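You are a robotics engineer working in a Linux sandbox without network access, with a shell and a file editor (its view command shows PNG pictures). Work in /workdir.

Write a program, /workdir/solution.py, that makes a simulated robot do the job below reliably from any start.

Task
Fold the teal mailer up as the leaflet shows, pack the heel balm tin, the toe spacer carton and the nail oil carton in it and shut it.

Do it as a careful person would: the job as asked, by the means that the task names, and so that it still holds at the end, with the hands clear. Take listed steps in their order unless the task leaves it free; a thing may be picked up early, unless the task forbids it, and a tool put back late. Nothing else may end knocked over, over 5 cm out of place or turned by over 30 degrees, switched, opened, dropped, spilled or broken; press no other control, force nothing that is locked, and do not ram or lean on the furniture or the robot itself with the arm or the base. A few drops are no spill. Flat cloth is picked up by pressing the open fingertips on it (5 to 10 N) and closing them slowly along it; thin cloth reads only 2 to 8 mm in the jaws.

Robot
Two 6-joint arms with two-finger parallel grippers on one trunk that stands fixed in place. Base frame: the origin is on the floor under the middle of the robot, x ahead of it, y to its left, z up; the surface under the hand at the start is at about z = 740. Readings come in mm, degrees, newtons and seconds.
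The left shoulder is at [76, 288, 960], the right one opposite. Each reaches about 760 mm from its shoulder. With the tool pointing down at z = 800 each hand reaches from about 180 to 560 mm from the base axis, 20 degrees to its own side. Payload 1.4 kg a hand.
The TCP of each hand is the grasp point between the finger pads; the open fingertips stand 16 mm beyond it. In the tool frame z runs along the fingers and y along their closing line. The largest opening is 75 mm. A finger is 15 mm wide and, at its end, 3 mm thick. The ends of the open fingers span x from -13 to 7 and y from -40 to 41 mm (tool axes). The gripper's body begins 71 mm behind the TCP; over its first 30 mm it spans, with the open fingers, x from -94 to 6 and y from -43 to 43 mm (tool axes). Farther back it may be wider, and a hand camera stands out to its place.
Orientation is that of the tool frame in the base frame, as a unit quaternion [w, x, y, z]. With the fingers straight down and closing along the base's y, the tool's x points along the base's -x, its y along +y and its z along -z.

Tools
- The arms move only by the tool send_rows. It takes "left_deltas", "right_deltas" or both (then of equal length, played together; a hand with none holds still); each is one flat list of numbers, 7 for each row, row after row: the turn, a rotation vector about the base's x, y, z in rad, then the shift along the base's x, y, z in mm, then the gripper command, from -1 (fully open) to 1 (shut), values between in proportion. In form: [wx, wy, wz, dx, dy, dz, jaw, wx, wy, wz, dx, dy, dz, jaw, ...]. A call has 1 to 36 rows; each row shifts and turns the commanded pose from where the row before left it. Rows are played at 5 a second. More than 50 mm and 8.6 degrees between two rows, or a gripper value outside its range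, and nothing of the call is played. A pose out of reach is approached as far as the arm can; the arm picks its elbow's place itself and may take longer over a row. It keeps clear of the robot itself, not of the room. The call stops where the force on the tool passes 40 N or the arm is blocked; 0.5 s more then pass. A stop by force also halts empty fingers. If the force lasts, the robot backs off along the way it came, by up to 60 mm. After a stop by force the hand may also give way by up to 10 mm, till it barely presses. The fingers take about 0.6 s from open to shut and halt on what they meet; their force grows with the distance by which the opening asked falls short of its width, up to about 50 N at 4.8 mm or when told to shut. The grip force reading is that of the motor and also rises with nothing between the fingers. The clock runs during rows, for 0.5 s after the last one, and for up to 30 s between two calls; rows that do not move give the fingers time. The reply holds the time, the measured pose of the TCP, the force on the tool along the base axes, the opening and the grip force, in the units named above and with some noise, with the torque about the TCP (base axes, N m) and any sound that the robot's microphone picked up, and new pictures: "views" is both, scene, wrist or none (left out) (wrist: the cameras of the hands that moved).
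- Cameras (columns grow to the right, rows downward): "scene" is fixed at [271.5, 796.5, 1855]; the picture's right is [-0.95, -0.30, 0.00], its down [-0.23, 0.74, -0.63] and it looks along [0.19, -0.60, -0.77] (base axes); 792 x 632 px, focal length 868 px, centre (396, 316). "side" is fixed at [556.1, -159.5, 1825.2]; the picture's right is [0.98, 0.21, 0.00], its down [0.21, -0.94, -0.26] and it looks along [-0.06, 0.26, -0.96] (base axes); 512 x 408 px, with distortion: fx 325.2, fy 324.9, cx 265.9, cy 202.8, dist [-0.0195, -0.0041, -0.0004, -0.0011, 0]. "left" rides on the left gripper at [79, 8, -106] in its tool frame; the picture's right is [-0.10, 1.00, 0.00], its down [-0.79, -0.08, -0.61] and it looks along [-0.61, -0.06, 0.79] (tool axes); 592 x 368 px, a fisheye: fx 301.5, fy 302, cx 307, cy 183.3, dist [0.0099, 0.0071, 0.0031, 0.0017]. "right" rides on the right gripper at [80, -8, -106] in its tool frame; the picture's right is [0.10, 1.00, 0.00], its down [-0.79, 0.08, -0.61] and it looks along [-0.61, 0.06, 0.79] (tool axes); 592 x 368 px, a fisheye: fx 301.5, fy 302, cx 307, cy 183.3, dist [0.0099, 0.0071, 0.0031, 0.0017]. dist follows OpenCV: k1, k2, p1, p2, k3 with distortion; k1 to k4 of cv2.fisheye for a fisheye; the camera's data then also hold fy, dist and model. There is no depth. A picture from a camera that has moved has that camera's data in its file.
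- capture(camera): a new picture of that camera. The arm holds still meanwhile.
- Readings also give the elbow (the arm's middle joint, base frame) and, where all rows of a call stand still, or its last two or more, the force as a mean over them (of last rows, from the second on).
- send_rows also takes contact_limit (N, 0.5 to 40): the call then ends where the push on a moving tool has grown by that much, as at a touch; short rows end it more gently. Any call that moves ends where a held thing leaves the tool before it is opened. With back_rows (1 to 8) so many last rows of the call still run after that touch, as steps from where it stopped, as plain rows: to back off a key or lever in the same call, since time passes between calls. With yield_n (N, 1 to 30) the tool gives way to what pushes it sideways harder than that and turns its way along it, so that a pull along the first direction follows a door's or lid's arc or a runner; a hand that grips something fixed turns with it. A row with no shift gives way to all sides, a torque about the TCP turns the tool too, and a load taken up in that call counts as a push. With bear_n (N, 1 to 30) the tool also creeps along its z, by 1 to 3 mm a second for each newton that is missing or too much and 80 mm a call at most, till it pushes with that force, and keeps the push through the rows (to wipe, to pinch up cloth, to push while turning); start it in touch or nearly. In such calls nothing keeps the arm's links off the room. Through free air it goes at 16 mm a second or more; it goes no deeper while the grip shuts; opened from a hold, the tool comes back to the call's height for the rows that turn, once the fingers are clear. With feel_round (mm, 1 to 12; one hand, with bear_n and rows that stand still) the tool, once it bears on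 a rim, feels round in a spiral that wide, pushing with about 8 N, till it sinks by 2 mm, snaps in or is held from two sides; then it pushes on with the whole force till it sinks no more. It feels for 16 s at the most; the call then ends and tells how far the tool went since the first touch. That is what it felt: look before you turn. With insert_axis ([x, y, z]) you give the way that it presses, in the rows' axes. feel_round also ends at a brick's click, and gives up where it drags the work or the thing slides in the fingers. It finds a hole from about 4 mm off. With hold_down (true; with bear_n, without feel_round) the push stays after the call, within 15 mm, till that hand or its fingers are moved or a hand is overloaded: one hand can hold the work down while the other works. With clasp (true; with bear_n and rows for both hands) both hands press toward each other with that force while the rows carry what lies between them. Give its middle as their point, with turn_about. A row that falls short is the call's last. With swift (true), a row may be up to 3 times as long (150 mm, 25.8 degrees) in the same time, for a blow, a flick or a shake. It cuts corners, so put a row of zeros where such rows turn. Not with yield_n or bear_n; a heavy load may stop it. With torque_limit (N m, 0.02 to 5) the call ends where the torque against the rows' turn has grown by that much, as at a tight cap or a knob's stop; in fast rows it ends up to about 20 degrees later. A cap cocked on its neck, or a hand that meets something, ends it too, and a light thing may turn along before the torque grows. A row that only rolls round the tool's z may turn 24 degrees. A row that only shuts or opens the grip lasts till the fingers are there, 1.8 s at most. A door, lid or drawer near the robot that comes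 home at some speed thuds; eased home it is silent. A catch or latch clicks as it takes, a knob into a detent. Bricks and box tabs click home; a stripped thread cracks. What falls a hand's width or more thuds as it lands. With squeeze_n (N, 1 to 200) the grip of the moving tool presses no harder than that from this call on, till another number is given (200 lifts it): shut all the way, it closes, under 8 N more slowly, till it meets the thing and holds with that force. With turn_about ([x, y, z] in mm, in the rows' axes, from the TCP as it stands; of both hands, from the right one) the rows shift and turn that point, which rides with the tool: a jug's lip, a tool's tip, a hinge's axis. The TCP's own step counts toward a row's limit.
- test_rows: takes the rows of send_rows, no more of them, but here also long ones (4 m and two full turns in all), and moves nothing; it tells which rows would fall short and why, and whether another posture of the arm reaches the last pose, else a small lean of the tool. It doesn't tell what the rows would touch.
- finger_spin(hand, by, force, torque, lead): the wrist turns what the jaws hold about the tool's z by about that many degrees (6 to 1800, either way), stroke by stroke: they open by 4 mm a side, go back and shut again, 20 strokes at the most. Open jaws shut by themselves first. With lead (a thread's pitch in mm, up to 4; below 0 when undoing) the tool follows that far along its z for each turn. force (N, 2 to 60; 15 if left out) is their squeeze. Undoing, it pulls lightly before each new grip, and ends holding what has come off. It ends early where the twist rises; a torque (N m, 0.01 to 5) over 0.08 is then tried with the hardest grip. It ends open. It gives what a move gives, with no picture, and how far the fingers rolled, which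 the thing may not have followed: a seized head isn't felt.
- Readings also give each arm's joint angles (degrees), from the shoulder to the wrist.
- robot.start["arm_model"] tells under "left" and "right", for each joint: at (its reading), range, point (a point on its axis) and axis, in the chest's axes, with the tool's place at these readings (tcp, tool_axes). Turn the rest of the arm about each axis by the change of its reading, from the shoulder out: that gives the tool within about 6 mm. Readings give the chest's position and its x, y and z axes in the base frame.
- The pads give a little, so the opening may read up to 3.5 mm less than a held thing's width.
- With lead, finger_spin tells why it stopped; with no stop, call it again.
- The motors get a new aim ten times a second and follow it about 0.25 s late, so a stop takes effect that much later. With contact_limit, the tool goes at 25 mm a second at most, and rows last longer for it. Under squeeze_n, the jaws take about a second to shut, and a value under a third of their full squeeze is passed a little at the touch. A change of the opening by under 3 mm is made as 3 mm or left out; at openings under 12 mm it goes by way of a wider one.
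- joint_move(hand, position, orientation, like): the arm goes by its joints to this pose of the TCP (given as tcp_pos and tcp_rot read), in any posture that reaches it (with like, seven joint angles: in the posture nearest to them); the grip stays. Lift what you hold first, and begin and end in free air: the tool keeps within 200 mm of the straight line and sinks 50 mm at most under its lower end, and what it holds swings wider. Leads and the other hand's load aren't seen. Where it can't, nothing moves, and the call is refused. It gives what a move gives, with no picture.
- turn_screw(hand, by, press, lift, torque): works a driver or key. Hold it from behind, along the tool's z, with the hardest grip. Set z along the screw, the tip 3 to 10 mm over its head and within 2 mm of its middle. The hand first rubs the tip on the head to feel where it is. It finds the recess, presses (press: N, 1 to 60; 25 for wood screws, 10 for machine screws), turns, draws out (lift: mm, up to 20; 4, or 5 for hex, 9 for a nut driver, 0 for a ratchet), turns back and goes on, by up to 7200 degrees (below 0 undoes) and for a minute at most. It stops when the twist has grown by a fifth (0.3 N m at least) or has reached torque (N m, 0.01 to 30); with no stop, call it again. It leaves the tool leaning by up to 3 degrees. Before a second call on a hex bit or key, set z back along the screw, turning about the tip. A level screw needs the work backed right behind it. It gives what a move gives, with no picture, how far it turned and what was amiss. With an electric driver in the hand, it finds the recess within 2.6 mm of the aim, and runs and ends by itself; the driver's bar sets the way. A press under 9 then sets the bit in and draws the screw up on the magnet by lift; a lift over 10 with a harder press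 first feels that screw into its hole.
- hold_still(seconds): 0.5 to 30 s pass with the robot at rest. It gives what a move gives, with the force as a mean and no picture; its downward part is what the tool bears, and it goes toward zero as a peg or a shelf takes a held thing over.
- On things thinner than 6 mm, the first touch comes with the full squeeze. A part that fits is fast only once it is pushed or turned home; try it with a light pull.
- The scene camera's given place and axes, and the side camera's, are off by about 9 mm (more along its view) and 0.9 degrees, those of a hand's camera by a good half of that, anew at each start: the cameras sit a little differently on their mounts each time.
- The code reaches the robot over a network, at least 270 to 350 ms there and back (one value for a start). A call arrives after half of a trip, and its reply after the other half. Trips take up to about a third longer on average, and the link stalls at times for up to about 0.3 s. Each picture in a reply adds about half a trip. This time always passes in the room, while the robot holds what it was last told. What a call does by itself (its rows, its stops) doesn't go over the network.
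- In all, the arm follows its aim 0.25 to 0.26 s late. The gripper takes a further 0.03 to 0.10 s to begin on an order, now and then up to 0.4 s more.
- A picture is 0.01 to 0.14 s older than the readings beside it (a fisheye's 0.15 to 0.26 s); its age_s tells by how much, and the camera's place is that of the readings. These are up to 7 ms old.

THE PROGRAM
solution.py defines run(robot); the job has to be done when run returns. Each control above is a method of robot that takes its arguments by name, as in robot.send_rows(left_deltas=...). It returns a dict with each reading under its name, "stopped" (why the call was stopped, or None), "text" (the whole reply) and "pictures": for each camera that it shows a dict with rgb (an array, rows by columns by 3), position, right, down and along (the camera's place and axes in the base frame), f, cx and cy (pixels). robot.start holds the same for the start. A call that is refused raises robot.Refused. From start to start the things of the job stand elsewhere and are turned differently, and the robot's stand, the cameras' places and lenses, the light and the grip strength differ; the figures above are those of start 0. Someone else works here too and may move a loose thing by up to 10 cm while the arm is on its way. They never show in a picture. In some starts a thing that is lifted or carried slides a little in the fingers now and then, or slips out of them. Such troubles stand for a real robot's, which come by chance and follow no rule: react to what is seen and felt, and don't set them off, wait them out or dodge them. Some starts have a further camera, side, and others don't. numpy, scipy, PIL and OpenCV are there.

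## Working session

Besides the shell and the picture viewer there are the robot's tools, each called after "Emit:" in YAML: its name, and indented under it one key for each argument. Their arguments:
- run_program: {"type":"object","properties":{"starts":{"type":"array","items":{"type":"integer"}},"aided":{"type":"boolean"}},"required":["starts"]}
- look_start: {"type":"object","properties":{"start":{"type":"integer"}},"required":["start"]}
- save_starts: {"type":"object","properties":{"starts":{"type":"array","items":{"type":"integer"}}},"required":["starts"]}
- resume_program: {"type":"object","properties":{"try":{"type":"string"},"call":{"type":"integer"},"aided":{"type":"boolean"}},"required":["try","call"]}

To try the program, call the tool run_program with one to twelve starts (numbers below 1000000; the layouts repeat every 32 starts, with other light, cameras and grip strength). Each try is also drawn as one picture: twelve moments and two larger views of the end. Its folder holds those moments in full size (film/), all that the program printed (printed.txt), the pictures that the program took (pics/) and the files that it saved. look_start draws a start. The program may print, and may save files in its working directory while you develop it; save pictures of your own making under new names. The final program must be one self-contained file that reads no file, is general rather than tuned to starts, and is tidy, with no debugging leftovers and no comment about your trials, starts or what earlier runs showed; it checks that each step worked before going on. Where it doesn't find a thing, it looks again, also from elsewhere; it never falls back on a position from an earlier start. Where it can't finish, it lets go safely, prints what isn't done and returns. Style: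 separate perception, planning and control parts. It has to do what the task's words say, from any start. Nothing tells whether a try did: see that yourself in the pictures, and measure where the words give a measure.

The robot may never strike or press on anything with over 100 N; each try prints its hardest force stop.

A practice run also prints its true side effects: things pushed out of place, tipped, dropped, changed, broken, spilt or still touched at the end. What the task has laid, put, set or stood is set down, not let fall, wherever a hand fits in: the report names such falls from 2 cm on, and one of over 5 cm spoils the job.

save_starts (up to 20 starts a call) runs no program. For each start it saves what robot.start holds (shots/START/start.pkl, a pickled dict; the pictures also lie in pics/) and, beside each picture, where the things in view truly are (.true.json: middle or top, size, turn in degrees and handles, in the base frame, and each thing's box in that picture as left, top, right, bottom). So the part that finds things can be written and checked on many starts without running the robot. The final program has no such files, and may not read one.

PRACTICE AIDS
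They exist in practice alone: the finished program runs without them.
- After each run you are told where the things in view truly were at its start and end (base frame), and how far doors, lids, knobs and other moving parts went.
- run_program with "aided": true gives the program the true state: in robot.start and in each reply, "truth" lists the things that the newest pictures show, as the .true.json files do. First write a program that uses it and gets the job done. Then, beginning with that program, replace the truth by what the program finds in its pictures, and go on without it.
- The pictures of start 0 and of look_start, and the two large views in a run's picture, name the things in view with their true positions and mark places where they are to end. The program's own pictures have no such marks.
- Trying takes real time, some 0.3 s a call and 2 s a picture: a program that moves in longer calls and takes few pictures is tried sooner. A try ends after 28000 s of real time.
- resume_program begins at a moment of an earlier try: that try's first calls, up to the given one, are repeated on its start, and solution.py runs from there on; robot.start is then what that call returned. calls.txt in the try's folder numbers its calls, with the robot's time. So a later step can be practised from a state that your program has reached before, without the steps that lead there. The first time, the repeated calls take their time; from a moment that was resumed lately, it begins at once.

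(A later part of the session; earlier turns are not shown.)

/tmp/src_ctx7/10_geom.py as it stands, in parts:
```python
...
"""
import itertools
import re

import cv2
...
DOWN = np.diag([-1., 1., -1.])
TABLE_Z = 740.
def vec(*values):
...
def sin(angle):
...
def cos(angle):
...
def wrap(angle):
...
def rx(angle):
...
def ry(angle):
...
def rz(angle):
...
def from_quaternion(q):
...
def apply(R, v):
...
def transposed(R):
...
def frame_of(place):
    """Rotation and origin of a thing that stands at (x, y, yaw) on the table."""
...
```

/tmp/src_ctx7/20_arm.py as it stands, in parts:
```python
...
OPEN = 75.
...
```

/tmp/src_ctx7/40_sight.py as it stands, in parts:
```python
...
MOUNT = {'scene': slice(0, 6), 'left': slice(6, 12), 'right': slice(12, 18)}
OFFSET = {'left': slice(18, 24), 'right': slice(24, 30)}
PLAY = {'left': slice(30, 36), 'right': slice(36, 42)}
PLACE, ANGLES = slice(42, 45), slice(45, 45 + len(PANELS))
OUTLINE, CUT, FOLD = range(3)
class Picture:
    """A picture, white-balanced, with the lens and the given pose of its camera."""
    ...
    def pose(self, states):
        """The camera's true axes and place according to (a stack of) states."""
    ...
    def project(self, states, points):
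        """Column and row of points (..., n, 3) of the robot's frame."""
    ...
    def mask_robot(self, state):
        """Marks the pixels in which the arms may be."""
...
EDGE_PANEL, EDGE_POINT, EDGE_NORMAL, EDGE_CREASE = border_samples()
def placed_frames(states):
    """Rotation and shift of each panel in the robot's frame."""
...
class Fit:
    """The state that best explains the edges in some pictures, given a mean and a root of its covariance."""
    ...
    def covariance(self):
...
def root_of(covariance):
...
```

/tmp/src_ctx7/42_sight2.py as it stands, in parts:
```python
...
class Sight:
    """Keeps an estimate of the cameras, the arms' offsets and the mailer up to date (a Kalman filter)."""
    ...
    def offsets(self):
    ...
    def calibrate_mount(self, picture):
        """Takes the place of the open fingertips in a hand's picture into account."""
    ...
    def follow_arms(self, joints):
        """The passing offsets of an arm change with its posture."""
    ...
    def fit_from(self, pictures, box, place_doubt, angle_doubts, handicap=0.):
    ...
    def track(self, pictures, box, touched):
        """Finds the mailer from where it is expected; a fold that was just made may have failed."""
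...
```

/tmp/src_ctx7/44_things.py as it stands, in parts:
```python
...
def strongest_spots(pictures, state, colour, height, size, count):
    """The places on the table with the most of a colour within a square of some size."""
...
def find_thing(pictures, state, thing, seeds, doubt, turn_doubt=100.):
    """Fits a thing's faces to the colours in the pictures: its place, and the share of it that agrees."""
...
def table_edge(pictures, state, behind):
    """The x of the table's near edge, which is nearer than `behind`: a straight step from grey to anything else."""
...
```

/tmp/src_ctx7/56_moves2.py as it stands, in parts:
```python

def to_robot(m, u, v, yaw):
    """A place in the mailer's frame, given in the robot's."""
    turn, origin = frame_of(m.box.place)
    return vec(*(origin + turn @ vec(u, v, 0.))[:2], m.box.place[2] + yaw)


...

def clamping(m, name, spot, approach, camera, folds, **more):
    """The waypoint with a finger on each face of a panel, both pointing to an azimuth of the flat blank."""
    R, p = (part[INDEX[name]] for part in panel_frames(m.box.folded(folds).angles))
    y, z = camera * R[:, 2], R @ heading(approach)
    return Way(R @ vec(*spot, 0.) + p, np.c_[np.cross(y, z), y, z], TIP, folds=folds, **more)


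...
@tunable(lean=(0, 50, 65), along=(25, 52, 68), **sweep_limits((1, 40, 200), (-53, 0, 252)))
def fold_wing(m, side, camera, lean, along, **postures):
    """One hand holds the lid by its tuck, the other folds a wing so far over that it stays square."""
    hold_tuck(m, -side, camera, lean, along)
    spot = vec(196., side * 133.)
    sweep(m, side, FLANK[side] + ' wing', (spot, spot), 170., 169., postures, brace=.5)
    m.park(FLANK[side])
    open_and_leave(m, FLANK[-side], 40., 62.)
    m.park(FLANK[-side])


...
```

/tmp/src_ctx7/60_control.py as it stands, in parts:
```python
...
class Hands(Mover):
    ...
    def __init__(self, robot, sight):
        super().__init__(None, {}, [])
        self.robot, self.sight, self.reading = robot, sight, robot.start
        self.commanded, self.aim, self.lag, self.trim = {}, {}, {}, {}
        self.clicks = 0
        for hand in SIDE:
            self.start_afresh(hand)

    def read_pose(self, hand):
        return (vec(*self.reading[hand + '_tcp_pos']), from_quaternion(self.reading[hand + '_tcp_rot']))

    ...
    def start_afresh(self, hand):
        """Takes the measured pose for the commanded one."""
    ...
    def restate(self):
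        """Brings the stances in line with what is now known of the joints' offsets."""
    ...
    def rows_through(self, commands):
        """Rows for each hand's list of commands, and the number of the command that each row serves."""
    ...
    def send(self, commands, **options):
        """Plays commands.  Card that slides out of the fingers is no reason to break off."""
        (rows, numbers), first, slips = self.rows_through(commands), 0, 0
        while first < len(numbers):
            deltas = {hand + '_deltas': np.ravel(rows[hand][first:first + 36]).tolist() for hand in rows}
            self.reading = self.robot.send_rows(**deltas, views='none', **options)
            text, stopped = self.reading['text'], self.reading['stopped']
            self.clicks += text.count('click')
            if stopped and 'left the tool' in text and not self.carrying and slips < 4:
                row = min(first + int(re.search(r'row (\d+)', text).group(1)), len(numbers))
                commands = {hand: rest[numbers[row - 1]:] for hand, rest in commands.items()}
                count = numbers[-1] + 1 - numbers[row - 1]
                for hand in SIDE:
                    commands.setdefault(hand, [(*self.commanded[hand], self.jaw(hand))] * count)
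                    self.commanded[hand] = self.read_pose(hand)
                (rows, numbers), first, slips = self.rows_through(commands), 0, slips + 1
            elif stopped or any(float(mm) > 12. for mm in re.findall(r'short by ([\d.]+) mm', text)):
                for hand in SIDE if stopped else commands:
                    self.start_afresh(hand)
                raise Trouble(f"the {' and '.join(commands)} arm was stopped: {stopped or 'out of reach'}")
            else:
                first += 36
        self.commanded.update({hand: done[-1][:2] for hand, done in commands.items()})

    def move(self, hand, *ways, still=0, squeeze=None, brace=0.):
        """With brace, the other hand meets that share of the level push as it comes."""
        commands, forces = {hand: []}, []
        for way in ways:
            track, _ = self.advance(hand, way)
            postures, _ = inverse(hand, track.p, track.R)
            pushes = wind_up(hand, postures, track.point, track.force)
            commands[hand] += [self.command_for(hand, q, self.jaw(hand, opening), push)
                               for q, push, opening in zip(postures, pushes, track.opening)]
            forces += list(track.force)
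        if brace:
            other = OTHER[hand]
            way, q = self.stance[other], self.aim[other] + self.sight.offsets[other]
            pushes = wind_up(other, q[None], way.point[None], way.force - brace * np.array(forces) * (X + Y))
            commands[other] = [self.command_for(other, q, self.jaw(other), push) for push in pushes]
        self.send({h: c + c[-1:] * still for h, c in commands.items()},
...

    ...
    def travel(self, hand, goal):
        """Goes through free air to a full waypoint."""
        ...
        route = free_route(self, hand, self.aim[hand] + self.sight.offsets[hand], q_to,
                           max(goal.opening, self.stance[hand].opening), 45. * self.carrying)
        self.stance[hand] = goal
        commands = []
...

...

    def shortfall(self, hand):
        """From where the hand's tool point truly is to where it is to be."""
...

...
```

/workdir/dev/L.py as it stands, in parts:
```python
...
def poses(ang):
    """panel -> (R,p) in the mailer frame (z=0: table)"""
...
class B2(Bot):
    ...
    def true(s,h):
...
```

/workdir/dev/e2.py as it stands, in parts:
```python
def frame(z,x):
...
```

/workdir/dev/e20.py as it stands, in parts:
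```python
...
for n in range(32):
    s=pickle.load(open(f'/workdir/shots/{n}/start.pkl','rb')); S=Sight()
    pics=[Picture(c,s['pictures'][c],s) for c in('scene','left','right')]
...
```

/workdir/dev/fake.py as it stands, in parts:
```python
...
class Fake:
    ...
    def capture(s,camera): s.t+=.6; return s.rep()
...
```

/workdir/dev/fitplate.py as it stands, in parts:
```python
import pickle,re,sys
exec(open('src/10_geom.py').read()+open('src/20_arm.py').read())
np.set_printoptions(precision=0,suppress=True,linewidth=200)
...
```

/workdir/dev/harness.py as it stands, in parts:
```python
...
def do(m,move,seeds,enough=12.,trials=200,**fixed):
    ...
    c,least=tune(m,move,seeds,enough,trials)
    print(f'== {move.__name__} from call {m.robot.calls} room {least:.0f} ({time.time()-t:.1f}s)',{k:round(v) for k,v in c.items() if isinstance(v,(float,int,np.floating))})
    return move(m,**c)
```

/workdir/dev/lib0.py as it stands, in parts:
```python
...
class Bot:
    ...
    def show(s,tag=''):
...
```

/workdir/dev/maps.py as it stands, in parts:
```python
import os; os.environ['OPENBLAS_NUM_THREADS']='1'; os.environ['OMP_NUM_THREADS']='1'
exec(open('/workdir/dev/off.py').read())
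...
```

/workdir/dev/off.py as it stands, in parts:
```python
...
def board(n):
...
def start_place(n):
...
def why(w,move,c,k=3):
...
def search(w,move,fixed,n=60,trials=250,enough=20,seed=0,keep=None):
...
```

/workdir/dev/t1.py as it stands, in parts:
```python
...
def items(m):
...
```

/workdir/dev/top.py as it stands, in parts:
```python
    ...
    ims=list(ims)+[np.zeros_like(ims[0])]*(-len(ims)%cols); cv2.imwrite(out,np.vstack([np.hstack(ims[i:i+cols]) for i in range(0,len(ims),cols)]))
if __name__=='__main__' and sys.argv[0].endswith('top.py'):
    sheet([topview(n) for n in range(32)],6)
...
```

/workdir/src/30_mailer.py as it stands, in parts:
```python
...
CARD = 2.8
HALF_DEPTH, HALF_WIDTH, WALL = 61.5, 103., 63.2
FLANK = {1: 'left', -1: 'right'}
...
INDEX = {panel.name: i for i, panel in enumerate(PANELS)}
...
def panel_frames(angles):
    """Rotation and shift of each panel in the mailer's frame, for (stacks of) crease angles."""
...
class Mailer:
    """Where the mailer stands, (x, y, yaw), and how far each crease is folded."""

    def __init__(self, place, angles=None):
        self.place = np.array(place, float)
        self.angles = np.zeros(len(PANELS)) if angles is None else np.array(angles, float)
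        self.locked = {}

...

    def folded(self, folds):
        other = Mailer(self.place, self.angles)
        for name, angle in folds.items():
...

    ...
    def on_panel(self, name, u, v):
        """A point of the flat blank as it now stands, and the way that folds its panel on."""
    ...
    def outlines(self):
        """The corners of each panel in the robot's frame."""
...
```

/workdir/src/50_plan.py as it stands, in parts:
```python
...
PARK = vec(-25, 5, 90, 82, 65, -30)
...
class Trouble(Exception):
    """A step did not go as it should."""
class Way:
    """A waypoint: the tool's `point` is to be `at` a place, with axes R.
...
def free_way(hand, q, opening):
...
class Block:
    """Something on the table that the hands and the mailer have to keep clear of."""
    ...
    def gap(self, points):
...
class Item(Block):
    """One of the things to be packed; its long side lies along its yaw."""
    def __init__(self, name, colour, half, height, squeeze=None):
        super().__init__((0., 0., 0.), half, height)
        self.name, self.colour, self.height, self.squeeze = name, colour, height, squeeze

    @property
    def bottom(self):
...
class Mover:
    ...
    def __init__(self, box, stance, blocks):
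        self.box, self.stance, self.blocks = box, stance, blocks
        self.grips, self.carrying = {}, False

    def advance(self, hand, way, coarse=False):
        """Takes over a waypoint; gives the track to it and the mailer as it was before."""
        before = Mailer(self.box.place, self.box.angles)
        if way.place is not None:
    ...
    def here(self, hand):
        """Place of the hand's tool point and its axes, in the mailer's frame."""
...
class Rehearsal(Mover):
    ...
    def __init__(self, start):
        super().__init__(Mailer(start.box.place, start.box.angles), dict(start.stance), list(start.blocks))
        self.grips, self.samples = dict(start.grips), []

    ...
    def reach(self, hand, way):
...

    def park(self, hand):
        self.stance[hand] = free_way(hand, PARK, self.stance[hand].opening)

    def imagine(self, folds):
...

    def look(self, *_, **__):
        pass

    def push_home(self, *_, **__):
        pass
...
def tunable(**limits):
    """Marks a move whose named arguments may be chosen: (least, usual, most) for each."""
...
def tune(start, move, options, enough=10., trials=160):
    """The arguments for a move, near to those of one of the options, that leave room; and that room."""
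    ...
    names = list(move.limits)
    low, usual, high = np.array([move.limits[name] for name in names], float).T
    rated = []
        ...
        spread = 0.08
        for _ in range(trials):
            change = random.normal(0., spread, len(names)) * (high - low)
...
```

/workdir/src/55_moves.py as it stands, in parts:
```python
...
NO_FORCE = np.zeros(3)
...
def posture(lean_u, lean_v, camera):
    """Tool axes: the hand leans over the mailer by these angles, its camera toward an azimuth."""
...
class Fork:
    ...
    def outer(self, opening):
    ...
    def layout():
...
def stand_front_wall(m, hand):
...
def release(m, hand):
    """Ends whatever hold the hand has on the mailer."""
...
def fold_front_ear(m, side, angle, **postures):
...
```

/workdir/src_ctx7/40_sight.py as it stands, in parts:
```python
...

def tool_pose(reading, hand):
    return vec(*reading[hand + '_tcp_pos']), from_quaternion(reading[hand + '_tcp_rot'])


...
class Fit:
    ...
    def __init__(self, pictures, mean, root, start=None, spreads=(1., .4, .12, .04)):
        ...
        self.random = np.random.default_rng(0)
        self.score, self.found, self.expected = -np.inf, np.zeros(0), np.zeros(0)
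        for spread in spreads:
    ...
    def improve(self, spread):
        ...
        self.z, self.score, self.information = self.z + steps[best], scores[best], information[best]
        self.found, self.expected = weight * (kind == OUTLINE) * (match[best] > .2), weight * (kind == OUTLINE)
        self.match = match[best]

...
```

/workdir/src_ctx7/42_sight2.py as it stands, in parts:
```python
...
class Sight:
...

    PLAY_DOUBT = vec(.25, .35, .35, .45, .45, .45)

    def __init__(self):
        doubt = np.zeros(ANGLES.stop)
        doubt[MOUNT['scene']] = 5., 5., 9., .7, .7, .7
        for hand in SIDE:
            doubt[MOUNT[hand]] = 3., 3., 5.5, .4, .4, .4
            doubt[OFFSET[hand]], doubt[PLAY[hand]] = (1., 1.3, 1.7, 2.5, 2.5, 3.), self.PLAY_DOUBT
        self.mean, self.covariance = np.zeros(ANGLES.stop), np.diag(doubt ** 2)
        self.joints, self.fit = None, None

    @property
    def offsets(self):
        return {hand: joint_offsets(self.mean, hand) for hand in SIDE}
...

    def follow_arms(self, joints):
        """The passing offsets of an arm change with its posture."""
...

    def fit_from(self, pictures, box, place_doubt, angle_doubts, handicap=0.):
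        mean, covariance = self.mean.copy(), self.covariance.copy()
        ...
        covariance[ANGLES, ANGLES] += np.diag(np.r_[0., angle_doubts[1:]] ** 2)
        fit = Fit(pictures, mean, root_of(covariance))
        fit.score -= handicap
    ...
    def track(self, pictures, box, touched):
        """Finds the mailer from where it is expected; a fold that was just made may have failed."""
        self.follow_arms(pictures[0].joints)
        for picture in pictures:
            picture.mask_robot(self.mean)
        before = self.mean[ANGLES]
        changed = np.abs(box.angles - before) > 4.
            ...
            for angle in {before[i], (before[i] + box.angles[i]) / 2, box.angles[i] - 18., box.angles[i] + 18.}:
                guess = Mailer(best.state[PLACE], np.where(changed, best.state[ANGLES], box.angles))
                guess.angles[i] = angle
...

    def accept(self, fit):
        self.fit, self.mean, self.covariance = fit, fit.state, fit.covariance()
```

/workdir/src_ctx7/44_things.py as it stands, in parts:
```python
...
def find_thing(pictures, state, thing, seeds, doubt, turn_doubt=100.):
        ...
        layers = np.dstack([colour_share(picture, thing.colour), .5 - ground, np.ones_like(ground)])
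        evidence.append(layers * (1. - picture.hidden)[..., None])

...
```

```bash
cd /workdir && cat > dev/sub.py <<'E'
def sub(f,a,b,n=1):
    f='/workdir/'+f; s=open(f).read(); assert s.count(a)>=1,(f,a); open(f,'w').write(s.replace(a,b) if n==0 else s.replace(a,b,n))
def between(f,a,b,new):
    f='/workdir/'+f; s=open(f).read(); i=s.index(a); j=s.index(b,i) if b else len(s); open(f,'w').write(s[:i]+new+s[j:])
E
cat > src/52_places.py <<'E'
# ======================================================================
# Planning: where on the table the mailer is worked on
# ======================================================================

class Station:
    """A place at which some folds come easy, how much each of x, y and yaw matters, and
    the spots (panel, u, v) around the mailer that the fingers need there."""

    def __init__(self, ideal, scale, elbow_room=()):
        self.ideal, self.scale, self.elbow_room = vec(*ideal), vec(*scale), elbow_room

    def awkwardness(self, places):
        off = places - self.ideal
        return np.linalg.norm(np.c_[off[:, :2], wrap(off[:, 2])] / self.scale, axis=1)


FOR_END_WALLS = Station((420, 120, 100), (40, 60, 6), [('base', -150, v) for v in (-50, 0, 50)])
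FOR_SIDE_WALLS = Station((380, 70, 0), (30, 60, 6), [('right inner', u, -265) for u in (-25, 10)])
FOR_THE_LID = Station((400, 85, 3), (18, 35, 7))


class Floorplan:
    """The part of the table, from its near edge to a far limit, on which the mailer may be slid."""

    ROOM = 15.

    def __init__(self, near, far):
        self.near, self.far = near, far

    def leeway(self, m, places, spots=()):
        """The room that the mailer, folded as it is, would have at each place."""
        R, p = panel_frames(m.box.angles)
        rim = apply(R[EDGE_PANEL[::3]], EDGE_POINT[::3]) + p[EDGE_PANEL[::3]]
        rim = np.vstack([rim] + [m.box.on_panel(*spot)[0] for spot in spots])
        points = rim @ transposed(rz(places[:, 2])) + (places * (X + Y) + TABLE_Z * Z)[:, None]
        rooms = [block.gap(points) for block in m.blocks] + [self.far - points[..., 0], points[..., 0] - 130.]
        return np.minimum(np.min(rooms, (0, 2)), places[:, 0] - self.near - 35.)

    def cost(self, m, station, places):
        overhang = (self.near - places[:, 0] + HALF_DEPTH * np.abs(cos(places[:, 2]))
                    + HALF_WIDTH * np.abs(sin(places[:, 2])))
        crowding = self.ROOM - self.leeway(m, places, station.elbow_room)
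        return station.awkwardness(places) + np.maximum(overhang - 5., 0.) / 10. + np.maximum(crowding / 5., 0.) ** 2

    def better_place(self, m, station, gain):
        """The best place for a station, or None if the mailer stands about as well already."""
        grid = itertools.product(np.arange(-20., 121., 10.), np.arange(-60., 261., 20.), np.arange(-1.5, 1.6, .5))
        places = station.ideal + np.array(list(grid)) * (1., 1., station.scale[2])
        costs = self.cost(m, station, places)
        if self.cost(m, station, m.box.place[None])[0] < costs.min() + gain:
            return None
        return places[np.argmin(costs)]

    def route(self, m, goal):
        """Places by which the mailer slides to a goal clear of everything else."""
        start = m.box.place
        change = vec(*(goal - start)[:2], wrap(goal[2] - start[2]))
        share = np.linspace(0., 1., 17)[1:, None]
        wanted = np.minimum(self.leeway(m, start[None]) + 60. * share[:, 0] - 5., self.ROOM)
        rated = []
        for bulge in itertools.product((0, -25, 25, -50, 50), range(0, 201, 25), (0, -.1, .1, -.2, .2)):
            places = start + share * change + 4. * share * (1. - share) * bulge * vec(1., 1., change[2])
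            lack = np.maximum(wanted - self.leeway(m, places), 0.).sum()
            rated.append((20. * lack + np.abs(bulge) @ (1., 1., 200.), places[1::2]))
        return min(rated, key=lambda entry: entry[0])[1]


E
python3 - <<'E'
exec(open('/workdir/dev/sub.py').read())
f='src/42_sight2.py'
between(f,'    PLAY_DOUBT =','    @property','''    def __init__(self):
        self.doubt = np.zeros(ANGLES.stop)
        self.doubt[MOUNT['scene']] = 5., 5., 9., .7, .7, .7
        for hand in SIDE:
            self.doubt[MOUNT[hand]] = 3., 3., 5.5, .4, .4, .4
            self.doubt[OFFSET[hand]] = 1., 1.3, 1.7, 2.5, 2.5, 3.
            self.doubt[PLAY[hand]] = .25, .35, .35, .45, .45, .45
        self.mean, self.covariance = np.zeros(ANGLES.stop), np.diag(self.doubt ** 2)
        self.joints = None

''')
between(f,'    def follow_arms','    def fit_from','''    def prepare(self, pictures):
        """Moves on to the time of new pictures; the passing offsets of an arm change with its posture."""
        kept, joints = np.where(self.doubt > 0., .999, 1.), pictures[0].joints
        for hand in self.joints or ():
            kept[PLAY[hand]] = np.exp(-np.abs(joints[hand] - self.joints[hand]).max() / 15.)
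        self.mean, self.joints = self.mean * kept, joints
        self.covariance = self.covariance * np.outer(kept, kept) + np.diag((1. - kept ** 2) * self.doubt ** 2)
        for picture in pictures:
            picture.mask_robot(self.mean)

''')
sub(f,"""        fit = Fit(pictures, mean, root_of(covariance))""","""        for name, angle in box.locked.items():
            i = ANGLES.start + INDEX[name]
            mean[i], covariance[i], covariance[:, i] = angle, 0., 0.
        fit = Fit(pictures, mean, root_of(covariance))""")
sub(f,"""        self.follow_arms(pictures[0].joints)
        for picture in pictures:
            picture.mask_robot(self.mean)
        before""","        before")
between(f,'    def accept',None,'''    def search(self, pictures, box):
        """Finds the mailer wherever it is, turned any way."""
        R, p = panel_frames(box.angles)
        middle = (apply(R[EDGE_PANEL], EDGE_POINT) + p[EDGE_PANEL]).mean(0)
        doubts, fits = np.where(box.angles > 5., 6., .3), []
        for x, y in strongest_spots(pictures, self.mean, 'teal', middle[2], 200, 2):
            guesses = [Mailer(vec(x, y, yaw) - rz(yaw) @ (middle * (X + Y)), box.angles) for yaw in range(-180, 180, 20)]
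            rough = sorted((self.fit_from(pictures[:1], guess, 35., doubts) for guess in guesses), key=lambda fit: -fit.score)
            fits += [self.fit_from(pictures, Mailer(fit.state[PLACE], box.angles), 20., doubts) for fit in rough[:3]]
        return max(fits, key=lambda fit: fit.score)

    def update(self, pictures, box, touched):
        """Brings the mailer's place and angles in line with new pictures; tells whether they show it."""
        first = self.joints is None
        self.prepare(pictures)
        fit = self.search(pictures, box) if first else self.track(pictures, box, touched)
        if fit.agreement < .65:
            fit = max(fit, self.search(pictures, box), key=lambda f: f.score + 8. * (f is fit))
        self.fit = fit
        if fit.agreement < .45:
            return False
        self.mean, self.covariance = fit.state, fit.covariance()
        box.place, box.angles = self.mean[PLACE].copy(), self.mean[ANGLES].copy()
        return True


''')
sub(f,"guess = Mailer(best.state[PLACE], np.where(changed, best.state[ANGLES], box.angles))","guess = Mailer(best.state[PLACE], np.where(changed, best.state[ANGLES], box.angles), box.locked)")
sub(f,"Mailer(vec(x, y, yaw) - rz(yaw) @ (middle * (X + Y)), box.angles)","box.moved(vec(x, y, yaw) - rz(yaw) @ (middle * (X + Y)))")
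sub(f,"Mailer(fit.state[PLACE], box.angles)","box.moved(fit.state[PLACE])")
f='src/30_mailer.py'
sub(f,"def __init__(self, place, angles=None):","def __init__(self, place, angles=None, locked=()):")
sub(f,"self.locked = {}","self.locked = dict(locked)")
sub(f,"""    def folded(self, folds):
        other = Mailer(self.place, self.angles)""","""    def moved(self, place):
        return Mailer(place, self.angles, self.locked)

    def folded(self, folds):
        other = self.moved(self.place)""")
f='src/40_sight.py'
sub(f,"self.score, self.found, self.expected = -np.inf, np.zeros(0), np.zeros(0)","self.score, self.agreement = -np.inf, 0.")
sub(f,"""        self.found, self.expected = weight * (kind == OUTLINE) * (match[best] > .2), weight * (kind == OUTLINE)
""","""        outline = weight * (kind == OUTLINE)
        self.agreement = outline @ (match[best] > .2) / (outline.sum() + 1.)
""")
sub(f,'''

def tool_pose''','''
    def behind_mailer(self, state, height):
        """The pixels in which the mailer hides whatever is lower than some height."""
        R, p = placed_frames(state)
        points = apply(R[EDGE_PANEL], EDGE_POINT) + p[EDGE_PANEL]
        pixels = np.clip(self.project(state, points), -2000., 2000.).astype(np.int32)
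        high, mask = points[:, 2] > TABLE_Z + height, np.zeros(self.hidden.shape, np.uint8)
        for panel in np.unique(EDGE_PANEL[high]):
            cv2.fillPoly(mask, [pixels[high & (EDGE_PANEL == panel)]], 1)
        return mask


def tool_pose''')
sub('src/44_things.py',"        evidence.append(layers * (1. - picture.hidden)[..., None])","        hidden = np.maximum(picture.hidden, picture.behind_mailer(state, thing.top))\n        evidence.append(layers * (1. - hidden)[..., None])")
f='src/50_plan.py'
sub(f,"self.grips, self.carrying = {}, False","self.grips, self.load = {}, None")
sub(f,"before = Mailer(self.box.place, self.box.angles)","before = self.box.folded({})")
sub(f,"""Mailer(start.box.place, start.box.angles), dict(start.stance), list(start.blocks))
        self.grips, self.samples = dict(start.grips), []""","""start.box.folded({}), dict(start.stance), list(start.blocks))
        self.grips, self.load, self.samples = dict(start.grips), start.load, []""")
sub(f,"""    def push_home(self""","""    def look_at(self, _):
        pass

    def push_home(self""")
sub(f,"""    low, usual, high = np.array([move.limits[name] for name in names], float).T""","""    low, usual, high = np.array([move.limits[name] for name in names], float).reshape(-1, 3).T""")
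sub(f,"for _ in range(trials):","for _ in range(trials if names else 0):")
f='src/56_moves2.py'
between(f,'def to_robot','def clamping','''def leaning(azimuth, lean, tilt):
    """Tool axes with the camera toward an azimuth; the hand leans that way, and tilts across it."""
    return rz(azimuth) @ rx(tilt) @ ry(lean) @ rz(180.) @ DOWN


class Load:
    """An item between the right hand's fingers; `flip` is the camera's azimuth in the item's frame."""

    def __init__(self, item, flip, lean, tilt):
        self.item, self.flip, self.lean, self.tilt = item, flip, lean, tilt
        self.width = 2 * item.half[1]

    def way(self, spot, azimuth, more_lean=0., more_tilt=0., **more):
        """The waypoint at which the lowest corner of the fingertips is level with a spot between them."""
        lean, tilt = self.lean + more_lean, self.tilt + more_tilt
        return Way(spot + .5 * self.width * abs(sin(tilt)) * Z, leaning(azimuth, lean, tilt),
                   vec(7. * np.tanh(self.lean / 5.), 0., 16.), **more)

    def check(self, m):
        m.check_grip('right', self.width - 6., self.width + 5.)


def pick_up(m, load, skew):
    item = load.item

    def gripping(height, **more):
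        return load.way(height * Z, load.flip + skew, frame=item.place, **more)

    m.reach('right', gripping(item.top + 45., opening=min(load.width + 30., OPEN)))
    m.look_at(item)
    m.blocks = [block for block in m.blocks if block is not item]
    m.move('right', gripping(item.top + 12.), gripping(item.bottom + 2., step=6.), Way(force=-3 * Z), still=1)
    m.move('right', Way(opening=load.width + 12., rows=2), Way(opening=load.width, shut=True), still=6,
           squeeze=item.squeeze)
    load.check(m)
    m.load = load
    m.move('right', Way(force=NO_FORCE), gripping(item.bottom + 20., step=8.), gripping(item.top + 45.))


def set_down(m, spot, rise, *axes, frame=None):
    load = m.load

    def over(height, **more):
        return load.way(spot + height * Z, *axes, frame=frame, **more)

    m.reach('right', over(rise, shut=True))
    m.look('right')
    load.check(m)
    m.move('right', over(rise - 10.), over(25., step=15.), over(2., step=6.), Way(force=-3 * Z), still=1)
    m.load = None
    m.move('right', Way(force=-Z, opening=load.width + 8., shut=False, rows=3), over(25., force=NO_FORCE, step=8.),
           over(rise))


@tunable(u=(-12, -4, 10), shift=(-3, 0, 3), swing=(-12, 0, 12), more_lean=(-12, -4, 12), more_tilt=(-15, 0, 15))
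def put_in(m, v, facing, u, shift, swing, more_lean, more_tilt):
    """Sets the load down on the mailer's base, with the camera toward the azimuth `facing`."""
    set_down(m, vec(u, v + shift, CARD), 95., facing + swing, more_lean, more_tilt)


@tunable(lean=(-15, 38, 45), tilt=(-9, 0, 9), skew=(-8, 0, 8), **put_in.limits)
def pack(m, item, flip, lean, tilt, skew, **placing):
    pick_up(m, Load(item, flip, lean, tilt), skew)
    put_in(m, **placing)


''')
f='src/60_control.py'
sub(f,"not self.carrying","not self.load")
sub(f,"45. * self.carrying","45. * bool(self.load)")
sub(f,"        self.clicks = 0\n","        self.clicks, self.touched, self.pictures = 0, False, []\n")
sub(f,"return (vec(*self.reading[hand + '_tcp_pos']), from_quaternion(self.reading[hand + '_tcp_rot']))","return tool_pose(self.reading, hand)")
sub(f,"commands, forces = {hand: []}, []","commands, forces, self.touched = {hand: []}, [], True")
sub(f,"""    def park(self, hand):
        self.travel(hand, free_way(hand, PARK, self.stance[hand].opening))
""","""    def is_at(self, hand, q):
        return np.abs(self.aim[hand] + self.sight.offsets[hand] - q).max() < 6.

    def park(self, hand, q=PARK):
        goal = free_way(hand, q, self.stance[hand].opening)
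        goal.shut = self.stance[hand].shut
        if not self.is_at(hand, q):
            self.travel(hand, goal)
""")
between(f,'    def look(self',None,'''    def photograph(self, *cameras):
        return [Picture(camera, self.robot.capture(camera=camera)['pictures'][camera], self.reading)
                for camera in cameras]

    def observe(self, *hands):
        """Takes new pictures and finds the mailer in them; tells whether they show it."""
        self.pictures = self.photograph('scene', *hands)
        seen = self.sight.update(self.pictures, self.box, self.touched)
        self.touched = not seen
        self.restate()
        return seen

    def look(self, hand):
        """The last look before a hand touches the mailer."""
        expected = self.box.place
        if not self.observe(hand):
            raise Trouble('the mailer is not seen')
        check_unmoved('mailer', expected, self.box.place)

    def look_at(self, item):
        """The last look before the right hand takes an item."""
        pictures, expected = self.photograph('right'), item.place
        self.sight.prepare(pictures)
        self.restate()
        place, agreement = find_thing(pictures, self.sight.mean, item, [expected], 10., 6. * (not item.round))
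        if agreement < .2:
            raise Trouble(f'the {item.name} is not where it was')
        item.place = place
        check_unmoved(item.name, expected, place)


def check_unmoved(name, expected, found):
    if np.linalg.norm((found - expected)[:2]) > 25. or abs(wrap(found[2] - expected[2])) > 10.:
        raise Trouble(f'the {name} has moved')


''')
sub('src/50_plan.py',"        self.name, self.colour, self.height, self.squeeze = name, colour, height, squeeze\n","        self.name, self.colour, self.height, self.squeeze = name, colour, height, squeeze\n        self.round = half[0] == half[1]\n")
E
cat > src/70_job.py <<'E'
# ======================================================================
# The job: which step is due, and whether it has worked
# ======================================================================

LOOKOUTS = [vec(swing, *arm, 90, 0) for arm in ((5, 90, 82), (25, 65, 70)) for swing in (10, 45, -20)]
UPRIGHT, SQUARE_WING, BENT_TUCK = 72., 79., 46.


def sweep_postures(*values):
    return dict(zip(fold_front_ear.limits, values))


class Job:
    def __init__(self, hands):
        self.m, self.box = hands, hands.box
        self.toe = Item('toe spacer carton', 'orange', (38, 21), 17., 8.)
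        self.nail = Item('nail oil carton', 'purple', (42, 15), 18., 8.)
        self.tin = Item('heel balm tin', 'green', (25, 25), 17., 10.)
        self.items, self.board = (self.toe, self.nail, self.tin), Item('board', 'wood', (120, 65), 8.)
        self.floorplan, self.count = None, collections.Counter()

    def steps(self):
        """The leaflet's steps: name, the test whether it is done, and what brings it nearer."""
        def folded(name, angle):
            return lambda: self.box[name] > angle

        yield 'find the things', lambda: self.floorplan is not None, self.survey
        yield 'fold up the front wall', folded('front', UPRIGHT), self.front_wall
        yield 'fold up the back wall', folded('back', UPRIGHT), self.back_wall
        for side in (1, -1):
            yield f'fold in the {FLANK[side]} ears', partial(self.ears_in, side), partial(self.side_wall, side)
        for side in (-1, 1):
            yield f'lock the {FLANK[side]} side wall', partial(self.locked, side), partial(self.side_wall, side)
        for item in self.items:
            yield f'pack the {item.name}', partial(self.packed, item), partial(self.pack, item)
        for side in (1, -1):
            yield f'bend the {FLANK[side]} wing', folded(FLANK[side] + ' wing', SQUARE_WING), partial(self.wing, side)
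        yield 'bend the tuck', folded('tuck', BENT_TUCK), self.tuck
        yield 'shut the lid', self.is_shut, self.lid

    def work(self):
        """Goes through the steps in their order; gives the names of those that are not done."""
        steps = list(self.steps())
        for number, (name, done, advance) in enumerate(steps):
            for _ in range(12):
                if done():
                    break
                try:
                    advance()
                    self.stand_back()
                except Trouble as trouble:
                    print(f'{name}: {trouble}')
                    self.recover()
            if not done():
                self.recover()
                return [step[0] for step in steps[number:]]
        return []

    def stand_back(self):
        """Parks the free hands and looks at the mailer, if need be also from elsewhere."""
        free = [hand for hand in SIDE if hand not in self.m.grips]
        for q in [PARK] + LOOKOUTS[:1]:
            for hand in free:
                self.m.park(hand, q)
            if self.m.observe(*SIDE):
                return
        raise Trouble('the mailer is not seen')

    def recover(self):
        """Takes both hands off the mailer."""
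        for _ in range(3):
            try:
                for hand in SIDE:
                    self.m.withdraw(hand)
                return self.stand_back()
            except Trouble as trouble:
                print(f'letting go: {trouble}')

    def attempt(self, move, options, least):
        """Makes a move in the best way near one of the options, if that leaves enough room."""
        choice, room = tune(self.m, move, options)
        if room >= least:
            move(self.m, **choice)
        return room >= least

    def perform(self, move, *options, **fixed):
        if not self.attempt(move, [{**option, **fixed} for option in options or [{}]], -25.):
            raise Trouble('there is no room to ' + move.__name__.replace('_', ' '))

    def harder(self, name, first, step, last):
        """A value that grows each time the same fold has to be made again."""
        self.count[name] += 1
        return min(first + step * (self.count[name] - 1), last)

    # Finding things

    def survey(self):
        m = self.m
        self.stand_back()
        for item in self.items:
            self.locate(item)
        self.board.place, _ = find_thing(m.pictures, m.sight.mean, self.board, [item.place for item in self.items], 25.)
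        m.blocks = [self.board, *self.items]
        near, _ = table_edge(m.pictures, m.sight.mean, self.box.place[0] - 50.)
        self.floorplan = Floorplan(near, max(np.vstack(self.box.outlines())[:, 0].max() + 25., 700.))

    def spot(self, item):
        """Searches the latest pictures for an item; tells whether they show it."""
        pictures, state = self.m.pictures, self.m.sight.mean
        seeds = [(*spot, 0.) for spot in strongest_spots(pictures, state, item.colour, item.top, 32, 3)]
        place, agreement = find_thing(pictures, state, item, seeds, 12.)
        if agreement < .2:
            return False
        on_board = self.floorplan is None or self.board.gap(frame_of(place)[1]) == 0.
        item.place, item.top = place, item.height + self.board.top * on_board
        return True

    def locate(self, item):
        for q in LOOKOUTS:
            if self.spot(item):
                return
            self.m.park('right', q)
            self.m.observe('right')
        raise Trouble(f'the {item.name} is not seen')

    # Moving and holding the mailer

    def bring(self, station, gain=1.2):
        """Slides the mailer toward the best place for a station; tells whether that was needed."""
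        goal = self.floorplan.better_place(self.m, station, gain + .3 * self.count[station])
        if goal is None:
            return False
        self.count[station] += 1
        route = self.floorplan.route(self.m, goal)
        for hand, (how, *_) in list(self.m.grips.items()):
            if how is let_go and self.attempt(slide, [dict(hand=hand, route=route)], 0.):
                return True
            self.free(hand)
        for count, least in ((8, 4.), (6, 4.), (4, 4.), (3, -10.)):
            options = [dict(hand=hand, camera=camera, along=along, route=route[:count])
                       for along in (0, -55, 55) for camera in (1, -1) for hand in SIDE]
            if self.attempt(carry, options, least):
                return True
        raise Trouble('no hand can slide the mailer')

    def free(self, *hands):
        for hand in hands:
            release(self.m, hand)
            self.m.park(hand)

    # The folds

    def front_wall(self):
        if self.box['front'] < 11.:
            options = [dict(hand=hand, camera=camera, along=along)
                       for hand in SIDE for camera in (1, -1) for along in (-50, 50)]
            if not self.attempt(pry_up, options, 4.):
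                self.drag()
        elif not self.bring(FOR_END_WALLS):
            self.perform(set_front_wall, hand='left', camera=1, angle=self.harder('front', 150., 5., 160.))

    def drag(self):
        _, y, yaw = self.box.place
        goal = self.floorplan.better_place(self.m, Station((405, np.clip(y, 60, 260), yaw), (20, 80, 10)), -1.)
        self.perform(drag_blank, *(dict(hand=hand, camera=camera) for camera in (180, 90, 270) for hand in SIDE),
                     route=self.floorplan.route(self.m, goal))

    def back_wall(self):
        pinned, raised = 'right' in self.m.grips, self.box['back'] > 36.
        if not pinned and self.bring(FOR_END_WALLS, 2.):
            return
        if raised:
            self.free('right')
            return self.perform(set_back_wall, angle=self.harder('back', 160., 4., 168.))
        if not pinned:
            self.perform(pin_for_lid)
        if self.box['back'] + .6 * self.box['lid'] < 10.:
            self.perform(lift_lid, push=self.harder('lift', 8., 1., 11.))
        else:
            self.perform(raise_back_wall)

    def open_ears(self, side):
        return [end for end in ('front', 'back') if self.box[f'{FLANK[side]} {end} ear'] < UPRIGHT]

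    def ears_in(self, side):
        return not self.open_ears(side)

    def locked(self, side):
        return FLANK[side] + ' outer' in self.box.locked

    def side_wall(self, side):
        hand, holder = FLANK[side], FLANK[-side]
        self.free(hand)
        if (side < 0 or holder not in self.m.grips) and self.bring(FOR_SIDE_WALLS):
            return
        if holder not in self.m.grips:
            self.perform(hold, hand=holder, camera=-side, lean=30., along=-side * 63., tilt=11.)
        if self.box[hand + ' outer'] > 25.:
            return self.perform(roll_side_wall, side=side)
        ears = self.open_ears(side)
        for end in ears:
            self.perform({'front': fold_front_ear, 'back': fold_back_ear}[end], side=side,
                         angle=self.harder((end, side), 159., 5., 169.))
        if not ears:
            if not self.box.locked:
                self.perform(stand_back_wall, side=side)
                stand_front_wall(self.m, holder)
            self.perform(raise_side_wall, side=side)

    def packed(self, item):
        return Block(self.box.place, (HALF_DEPTH - 10., HALF_WIDTH - 10.), WALL).gap(frame_of(item.place)[1]) == 0.

    def pack(self, item):
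        self.free(*SIDE)
        if self.bring(FOR_THE_LID):
            return
        self.locate(item)
        v = {self.toe: 4., self.nail: 55., self.tin: -48.}[item]
        if item.round:
            options = [dict(flip=flip, facing=facing, lean=lean) for flip in range(0, 360, 30)
                       for facing, lean in ((-90, 20), (-90, 0), (180, 38))]
        else:
            options = [dict(flip=flip, facing=180) for flip in (0, 180)]
        self.perform(pack, *options, item=item, v=v)
        self.stand_back()
        self.locate(item)
        self.m.blocks.append(item)

    def wing(self, side):
        if not self.bring(FOR_THE_LID):
            postures = sweep_postures(*{1: (3, 33, 220, -53, -15, 249), -1: (-1, 46, 144, -53, 27, 257)}[side])
            self.perform(fold_wing, postures, side=side, camera=-side, angle=self.harder(('wing', side), 169., 3., 175.))

    def tuck(self):
        if not self.bring(FOR_THE_LID):
            self.perform(fold_tuck, side=-1, camera=-1, angle=self.harder('tuck', 115., 6., 127.))

    def lid(self):
        self.perform(shut_lid, side=-1, camera=-1)

    def is_shut(self):
        return self.box['lid'] > 84. and self.box['tuck'] > 80.
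E
python3 - <<'E'
exec(open('/workdir/dev/sub.py').read())
sub('src/10_geom.py',"import itertools\nimport re\n","import collections\nimport itertools\nimport re\nfrom functools import partial\n")
sub('src/56_moves2.py',"def fold_wing(m, side, camera, lean, along, **postures)","def fold_wing(m, side, camera, lean, along, angle, **postures)")
sub('src/56_moves2.py',"170., 169., postures","170., angle, postures")
f='src/60_control.py'
sub(f,"""        super().__init__(None, {}, [])
        self.robot, self.sight, self.reading = robot, sight, robot.start
""","""        super().__init__(Mailer(FOR_SIDE_WALLS.ideal), {}, [])
        self.robot, self.sight, self.reading = robot, sight, robot.start
""")
sub(f,"""    def read_pose(self""","""    def first_look(self):
        self.pictures = [Picture(camera, self.reading['pictures'][camera], self.reading) for camera in MOUNT]
        for picture in self.pictures[1:]:
            self.sight.calibrate_mount(picture)
        self.sight.update(self.pictures, self.box, True)
        self.restate()

    def read_pose(self""")
sub(f,"""    def shortfall(self""","""    def withdraw(self, hand):
        \"\"\"Stops pushing, lets go of the mailer and backs away; an item stays in the fingers.\"\"\"
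        if self.is_at(hand, PARK):
            return
        width, was_shut = self.reading[hand + '_width'], hand in self.squeezing
        self.grips.pop(hand, None)
        self.start_afresh(hand)
        if hand == 'right' and self.load and abs(width - self.load.width) < 7.:
            self.stance[hand].shut = True
        elif was_shut:
            self.load = self.load if hand == 'left' else None
            self.move(hand, Way(opening=min(width + 24., OPEN), rows=4))
        at, R = self.here(hand)
        self.move(hand, Way(at + 20 * Z - 50 * R[:, 2], step=15.))

    def shortfall(self""")
sub(f,"""        (rows, numbers), first, slips = self.rows_through(commands), 0, 0
""","""        (rows, numbers), first, slips = self.rows_through(commands), 0, 0
        self.squeezing.update({hand: poses[-1][2] == 1. for hand, poses in commands.items()})
""")
sub(f,"hand in self.squeezing","self.squeezing.get(hand)")
sub(f,"self.commanded, self.aim, self.lag, self.trim = {}, {}, {}, {}","self.commanded, self.aim, self.lag, self.trim, self.squeezing = {}, {}, {}, {}, {}")
E
cat > dev/dry.py <<'E'
"""dry run with perfect sight: python3 dev/dry.py starts..."""
import os; os.environ['OPENBLAS_NUM_THREADS']='1'; os.environ['OMP_NUM_THREADS']='1'
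exec(open('/workdir/dev/top.py').read().split("if __name__")[0])
from scipy.spatial.transform import Rotation as Ro
cv2.setNumThreads(1)
class Fake:
    class Refused(Exception): pass
    def __init__(s,start): s.pose={}; s.start=start; s.t=0; s.n=0; s.pics=0; s.m=None
    def rep(s):
        r=dict(time_s=s.t,stopped=None,text='',pictures={})
        for h in SIDE:
            p,R=s.pose.get(h,s.m.commanded[h]); q=Ro.from_matrix(R).as_quat()
            r.update({h+'_tcp_pos':list(p),h+'_tcp_rot':[q[3],*q[:3]],h+'_force':[0,0,0],h+'_width':s.m.stance[h].opening})
        return r
    def send_rows(s,left_deltas=None,right_deltas=None,**k):
        for h,d in (('left',left_deltas),('right',right_deltas)):
            if d is not None:
                d=np.reshape(d,(-1,7)); assert 1<=len(d)<=36 and np.linalg.norm(d[:,:3],axis=1).max()<np.radians(8.6) and np.linalg.norm(d[:,3:6],axis=1).max()<50 and np.abs(d[:,6]).max()<=1; n=len(d)
                p,R=s.pose.get(h,s.m.commanded[h])
                for r in d: p=p+r[3:6]; R=Ro.from_rotvec(r[:3]).as_matrix()@R
                s.pose[h]=p,R
        s.t+=.2*n+.85; s.n+=1; return s.rep()
class DryHands(Hands):
    def check_grip(s,*a): pass
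    def until_clicks(s,c,a): return a[:1]
    def observe(s,*h): s.robot.pics+=1+len(h); return True
    def look_at(s,i): s.robot.pics+=1
    def move(s,hand,*w,**k):
        super().move(hand,*w,**k)
        if s.load: st=s.stance['right']; s.true[s.load.item.name]=vec(*st.at[:2],np.degrees(np.arctan2(st.R[0,1],-st.R[1,1]))-s.load.flip)
class DryJob(Job):
    def survey(s):
        n=s.n; s.stand_back(); s.board.place=board(n).place; s.m.true={i.name:vec(*layout(n)[i.name]['centre'][:2],layout(n)[i.name]['yaw']) for i in s.items}
        for i in s.items: s.spot(i)
        s.m.blocks=[s.board,*s.items]; s.floorplan=Floorplan(EDGE[n],max(np.vstack(s.box.outlines())[:,0].max()+25.,700.))
    def spot(s,i): i.place=s.m.true[i.name]; i.top=i.height+8.*(s.board.gap(frame_of(i.place)[1])==0); return True
    def attempt(s,move,options,least):
        t=time.time(); c,room=tune(s.m,move,options); y=why(s.m,move,c,1)
        if V or room<(LIM if room>=least else 99): print(f'  {s.n} {move.__name__} {y}{"" if room>=least else " REFUSED"} at',np.round(s.box.place).astype(int),*([show({k:v for k,v in c.items() if k!='item'}),f'{time.time()-t:.1f}s'] if V else []))
        if room>=least:
            move(s.m,**c); s.log.append(move.__name__)
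            if 'route' in c: s.boxes.append(s.box.folded({}))
        return room>=least
V=os.environ.get('V'); LIM=float(os.environ.get('LIM',-6))
def dry(n,setup=None):
    f=Fake(pickle.load(open(f'/workdir/shots/{n}/start.pkl','rb'))); m=f.m=DryHands(f,Sight()); m.box.place=vec(*start_place(n)); j=DryJob(m); j.n=n; j.log=[]; j.boxes=[]
    if setup: setup(j)
    t=time.time(); left=j.work(); print(n,'LEFT' if left else 'ok',left[:1],f'{time.time()-t:.0f}s robot {f.t:.0f}s calls {f.n} pics {f.pics}',*(np.round(b.place).astype(int) for b in j.boxes),flush=True); return j
if sys.argv[0].endswith('dry.py'):
    for n in sys.argv[1:]: dry(int(n))
E
V=1 python3 dev/dry.py 0
```

```text
  0 pry_up Ltrunk=7@3/13 at [357  34  14] dict(lean=5, along=-67, hand='left', camera=1) 2.7s
  0 carry Ltrunk=10@0/25 at [357  34  14] dict(lean=14, along=-45, tilt=5, hand='left', camera=1) 1.1s
  0 set_front_wall Lik=11@0/25 at [420 120 100] dict(lean=13, along=44, tilt=20, hand='left', camera=1, angle=150) 0.1s
  0 pin_for_lid Rbox=3@5/6 at [420 120 100] dict(u=-15, v=34, lean_u=-18, lean_v=7, camera=85) 0.5s
  0 lift_lid Rbox=3@0/21 at [420 120 100] dict(lean=-4, azimuth=185, push=8) 1.4s
  0 raise_back_wall Rbox=-4@16/27 at [420 120 100] dict(lean=13, along=48) 1.6s
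  0 set_back_wall Lbox=12@9/30 at [420 120 100] dict(lean=10, along=51, stop_lean_u=-48, stop_lean_v=12, stop_camera=76, angle=160) 0.0s
  0 carry Rik=12@0/25 at [420 120 100] dict(lean=10, along=0, tilt=13, hand='left', camera=1) 0.0s
  0 hold Lik=12@0/13 at [380  70   0] dict(lean=30, along=-63, tilt=11, hand='right', camera=-1) 0.0s
  0 fold_front_ear Lbox=15@11/18 at [380  70   0] dict(first_u=-9, first_v=50, first_camera=95, last_u=-1, last_v=44, last_camera=128, side=1, angle=159) 0.0s
  0 fold_back_ear Lik=12@11/18 at [380  70   0] dict(first_u=5, first_v=42, first_camera=181, last_u=-25, last_v=22, last_camera=276, side=1, angle=159) 0.0s
  0 hold Rik=12@0/13 at [380  70   0] dict(lean=30, along=63, tilt=11, hand='left', camera=1) 0.0s
  0 fold_front_ear Lbox=13@0/18 at [380  70   0] dict(first_u=-9, first_v=50, first_camera=95, last_u=-1, last_v=44, last_camera=128, side=-1, angle=159) 0.0s
  0 fold_back_ear Rbox=10@11/18 at [380  70   0] dict(first_u=7, first_v=59, first_camera=181, last_u=-25, last_v=30, last_camera=250, side=-1, angle=159) 0.2s
  0 stand_back_wall Rbox=7@3/8 at [380  70   0] dict(lean_u=14, lean_v=64, camera=179, side=-1) 0.7s
  0 raise_side_wall Lbox=4@1/21 at [380  70   0] dict(lean=30, along=-9, side=-1) 1.3s
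  0 roll_side_wall Lbox=6@0/22 at [380  70   0] dict(lean=35, along=-7, first_lean=29, side=-1) 1.5s
  0 raise_side_wall Lbox=14@14/21 at [380  70   0] dict(lean=29, along=-8, side=1) 0.0s
  0 roll_side_wall Lbox=14@9/22 at [380  70   0] dict(lean=34, along=-8, first_lean=29, side=1) 0.0s
  0 carry Rik=12@0/25 at [380  70   0] dict(lean=10, along=0, tilt=13, hand='left', camera=1) 0.0s
  0 pack Rbox=11@15/22 at [400  85   3] dict(lean=38, tilt=0, skew=1, u=-4, shift=0, swing=0, more_lean=-1, more_tilt=0, flip=0, facing=180, v=4) 0.0s
  0 pack Rbox=6@17/22 at [400  85   3] dict(lean=39, tilt=-3, skew=1, u=-4, shift=0, swing=2, more_lean=-3, more_tilt=-4, flip=0, facing=180, v=55) 2.3s
  0 pack Rbox=-5@17/22 at [400  85   3] dict(lean=38, tilt=0, skew=0, u=-4, shift=1, swing=-7, more_lean=-3, more_tilt=-4, flip=30, facing=180, v=-48) 3.2s
  0 fold_wing Lik=12@0/30 at [400  85   3] dict(lean=50, along=52, first_u=3, first_v=33, first_camera=220, last_u=-53, last_v=-15, last_camera=249, side=1, camera=-1, angle=169) 0.0s
  0 fold_wing Rik=12@0/33 at [400  85   3] dict(lean=50, along=52, first_u=-1, first_v=46, first_camera=144, last_u=-53, last_v=27, last_camera=257, side=-1, camera=1, angle=169) 0.0s
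  0 fold_tuck Rik=7@15/25 at [400  85   3] dict(lean=48, along=-19, lid=-22, side=-1, camera=-1, angle=115) 1.9s
  0 shut_lid Lik=12@0/27 at [400  85   3] dict(lean=22, along=22, first_tilt=40, stop_u=13, stop_v=48, stop_camera=159, side=-1, camera=-1) 0.0s
0 ok [] 25s robot 595s calls 203 pics 143 [420 120 100] [380  70   0] [400  85   3]
```

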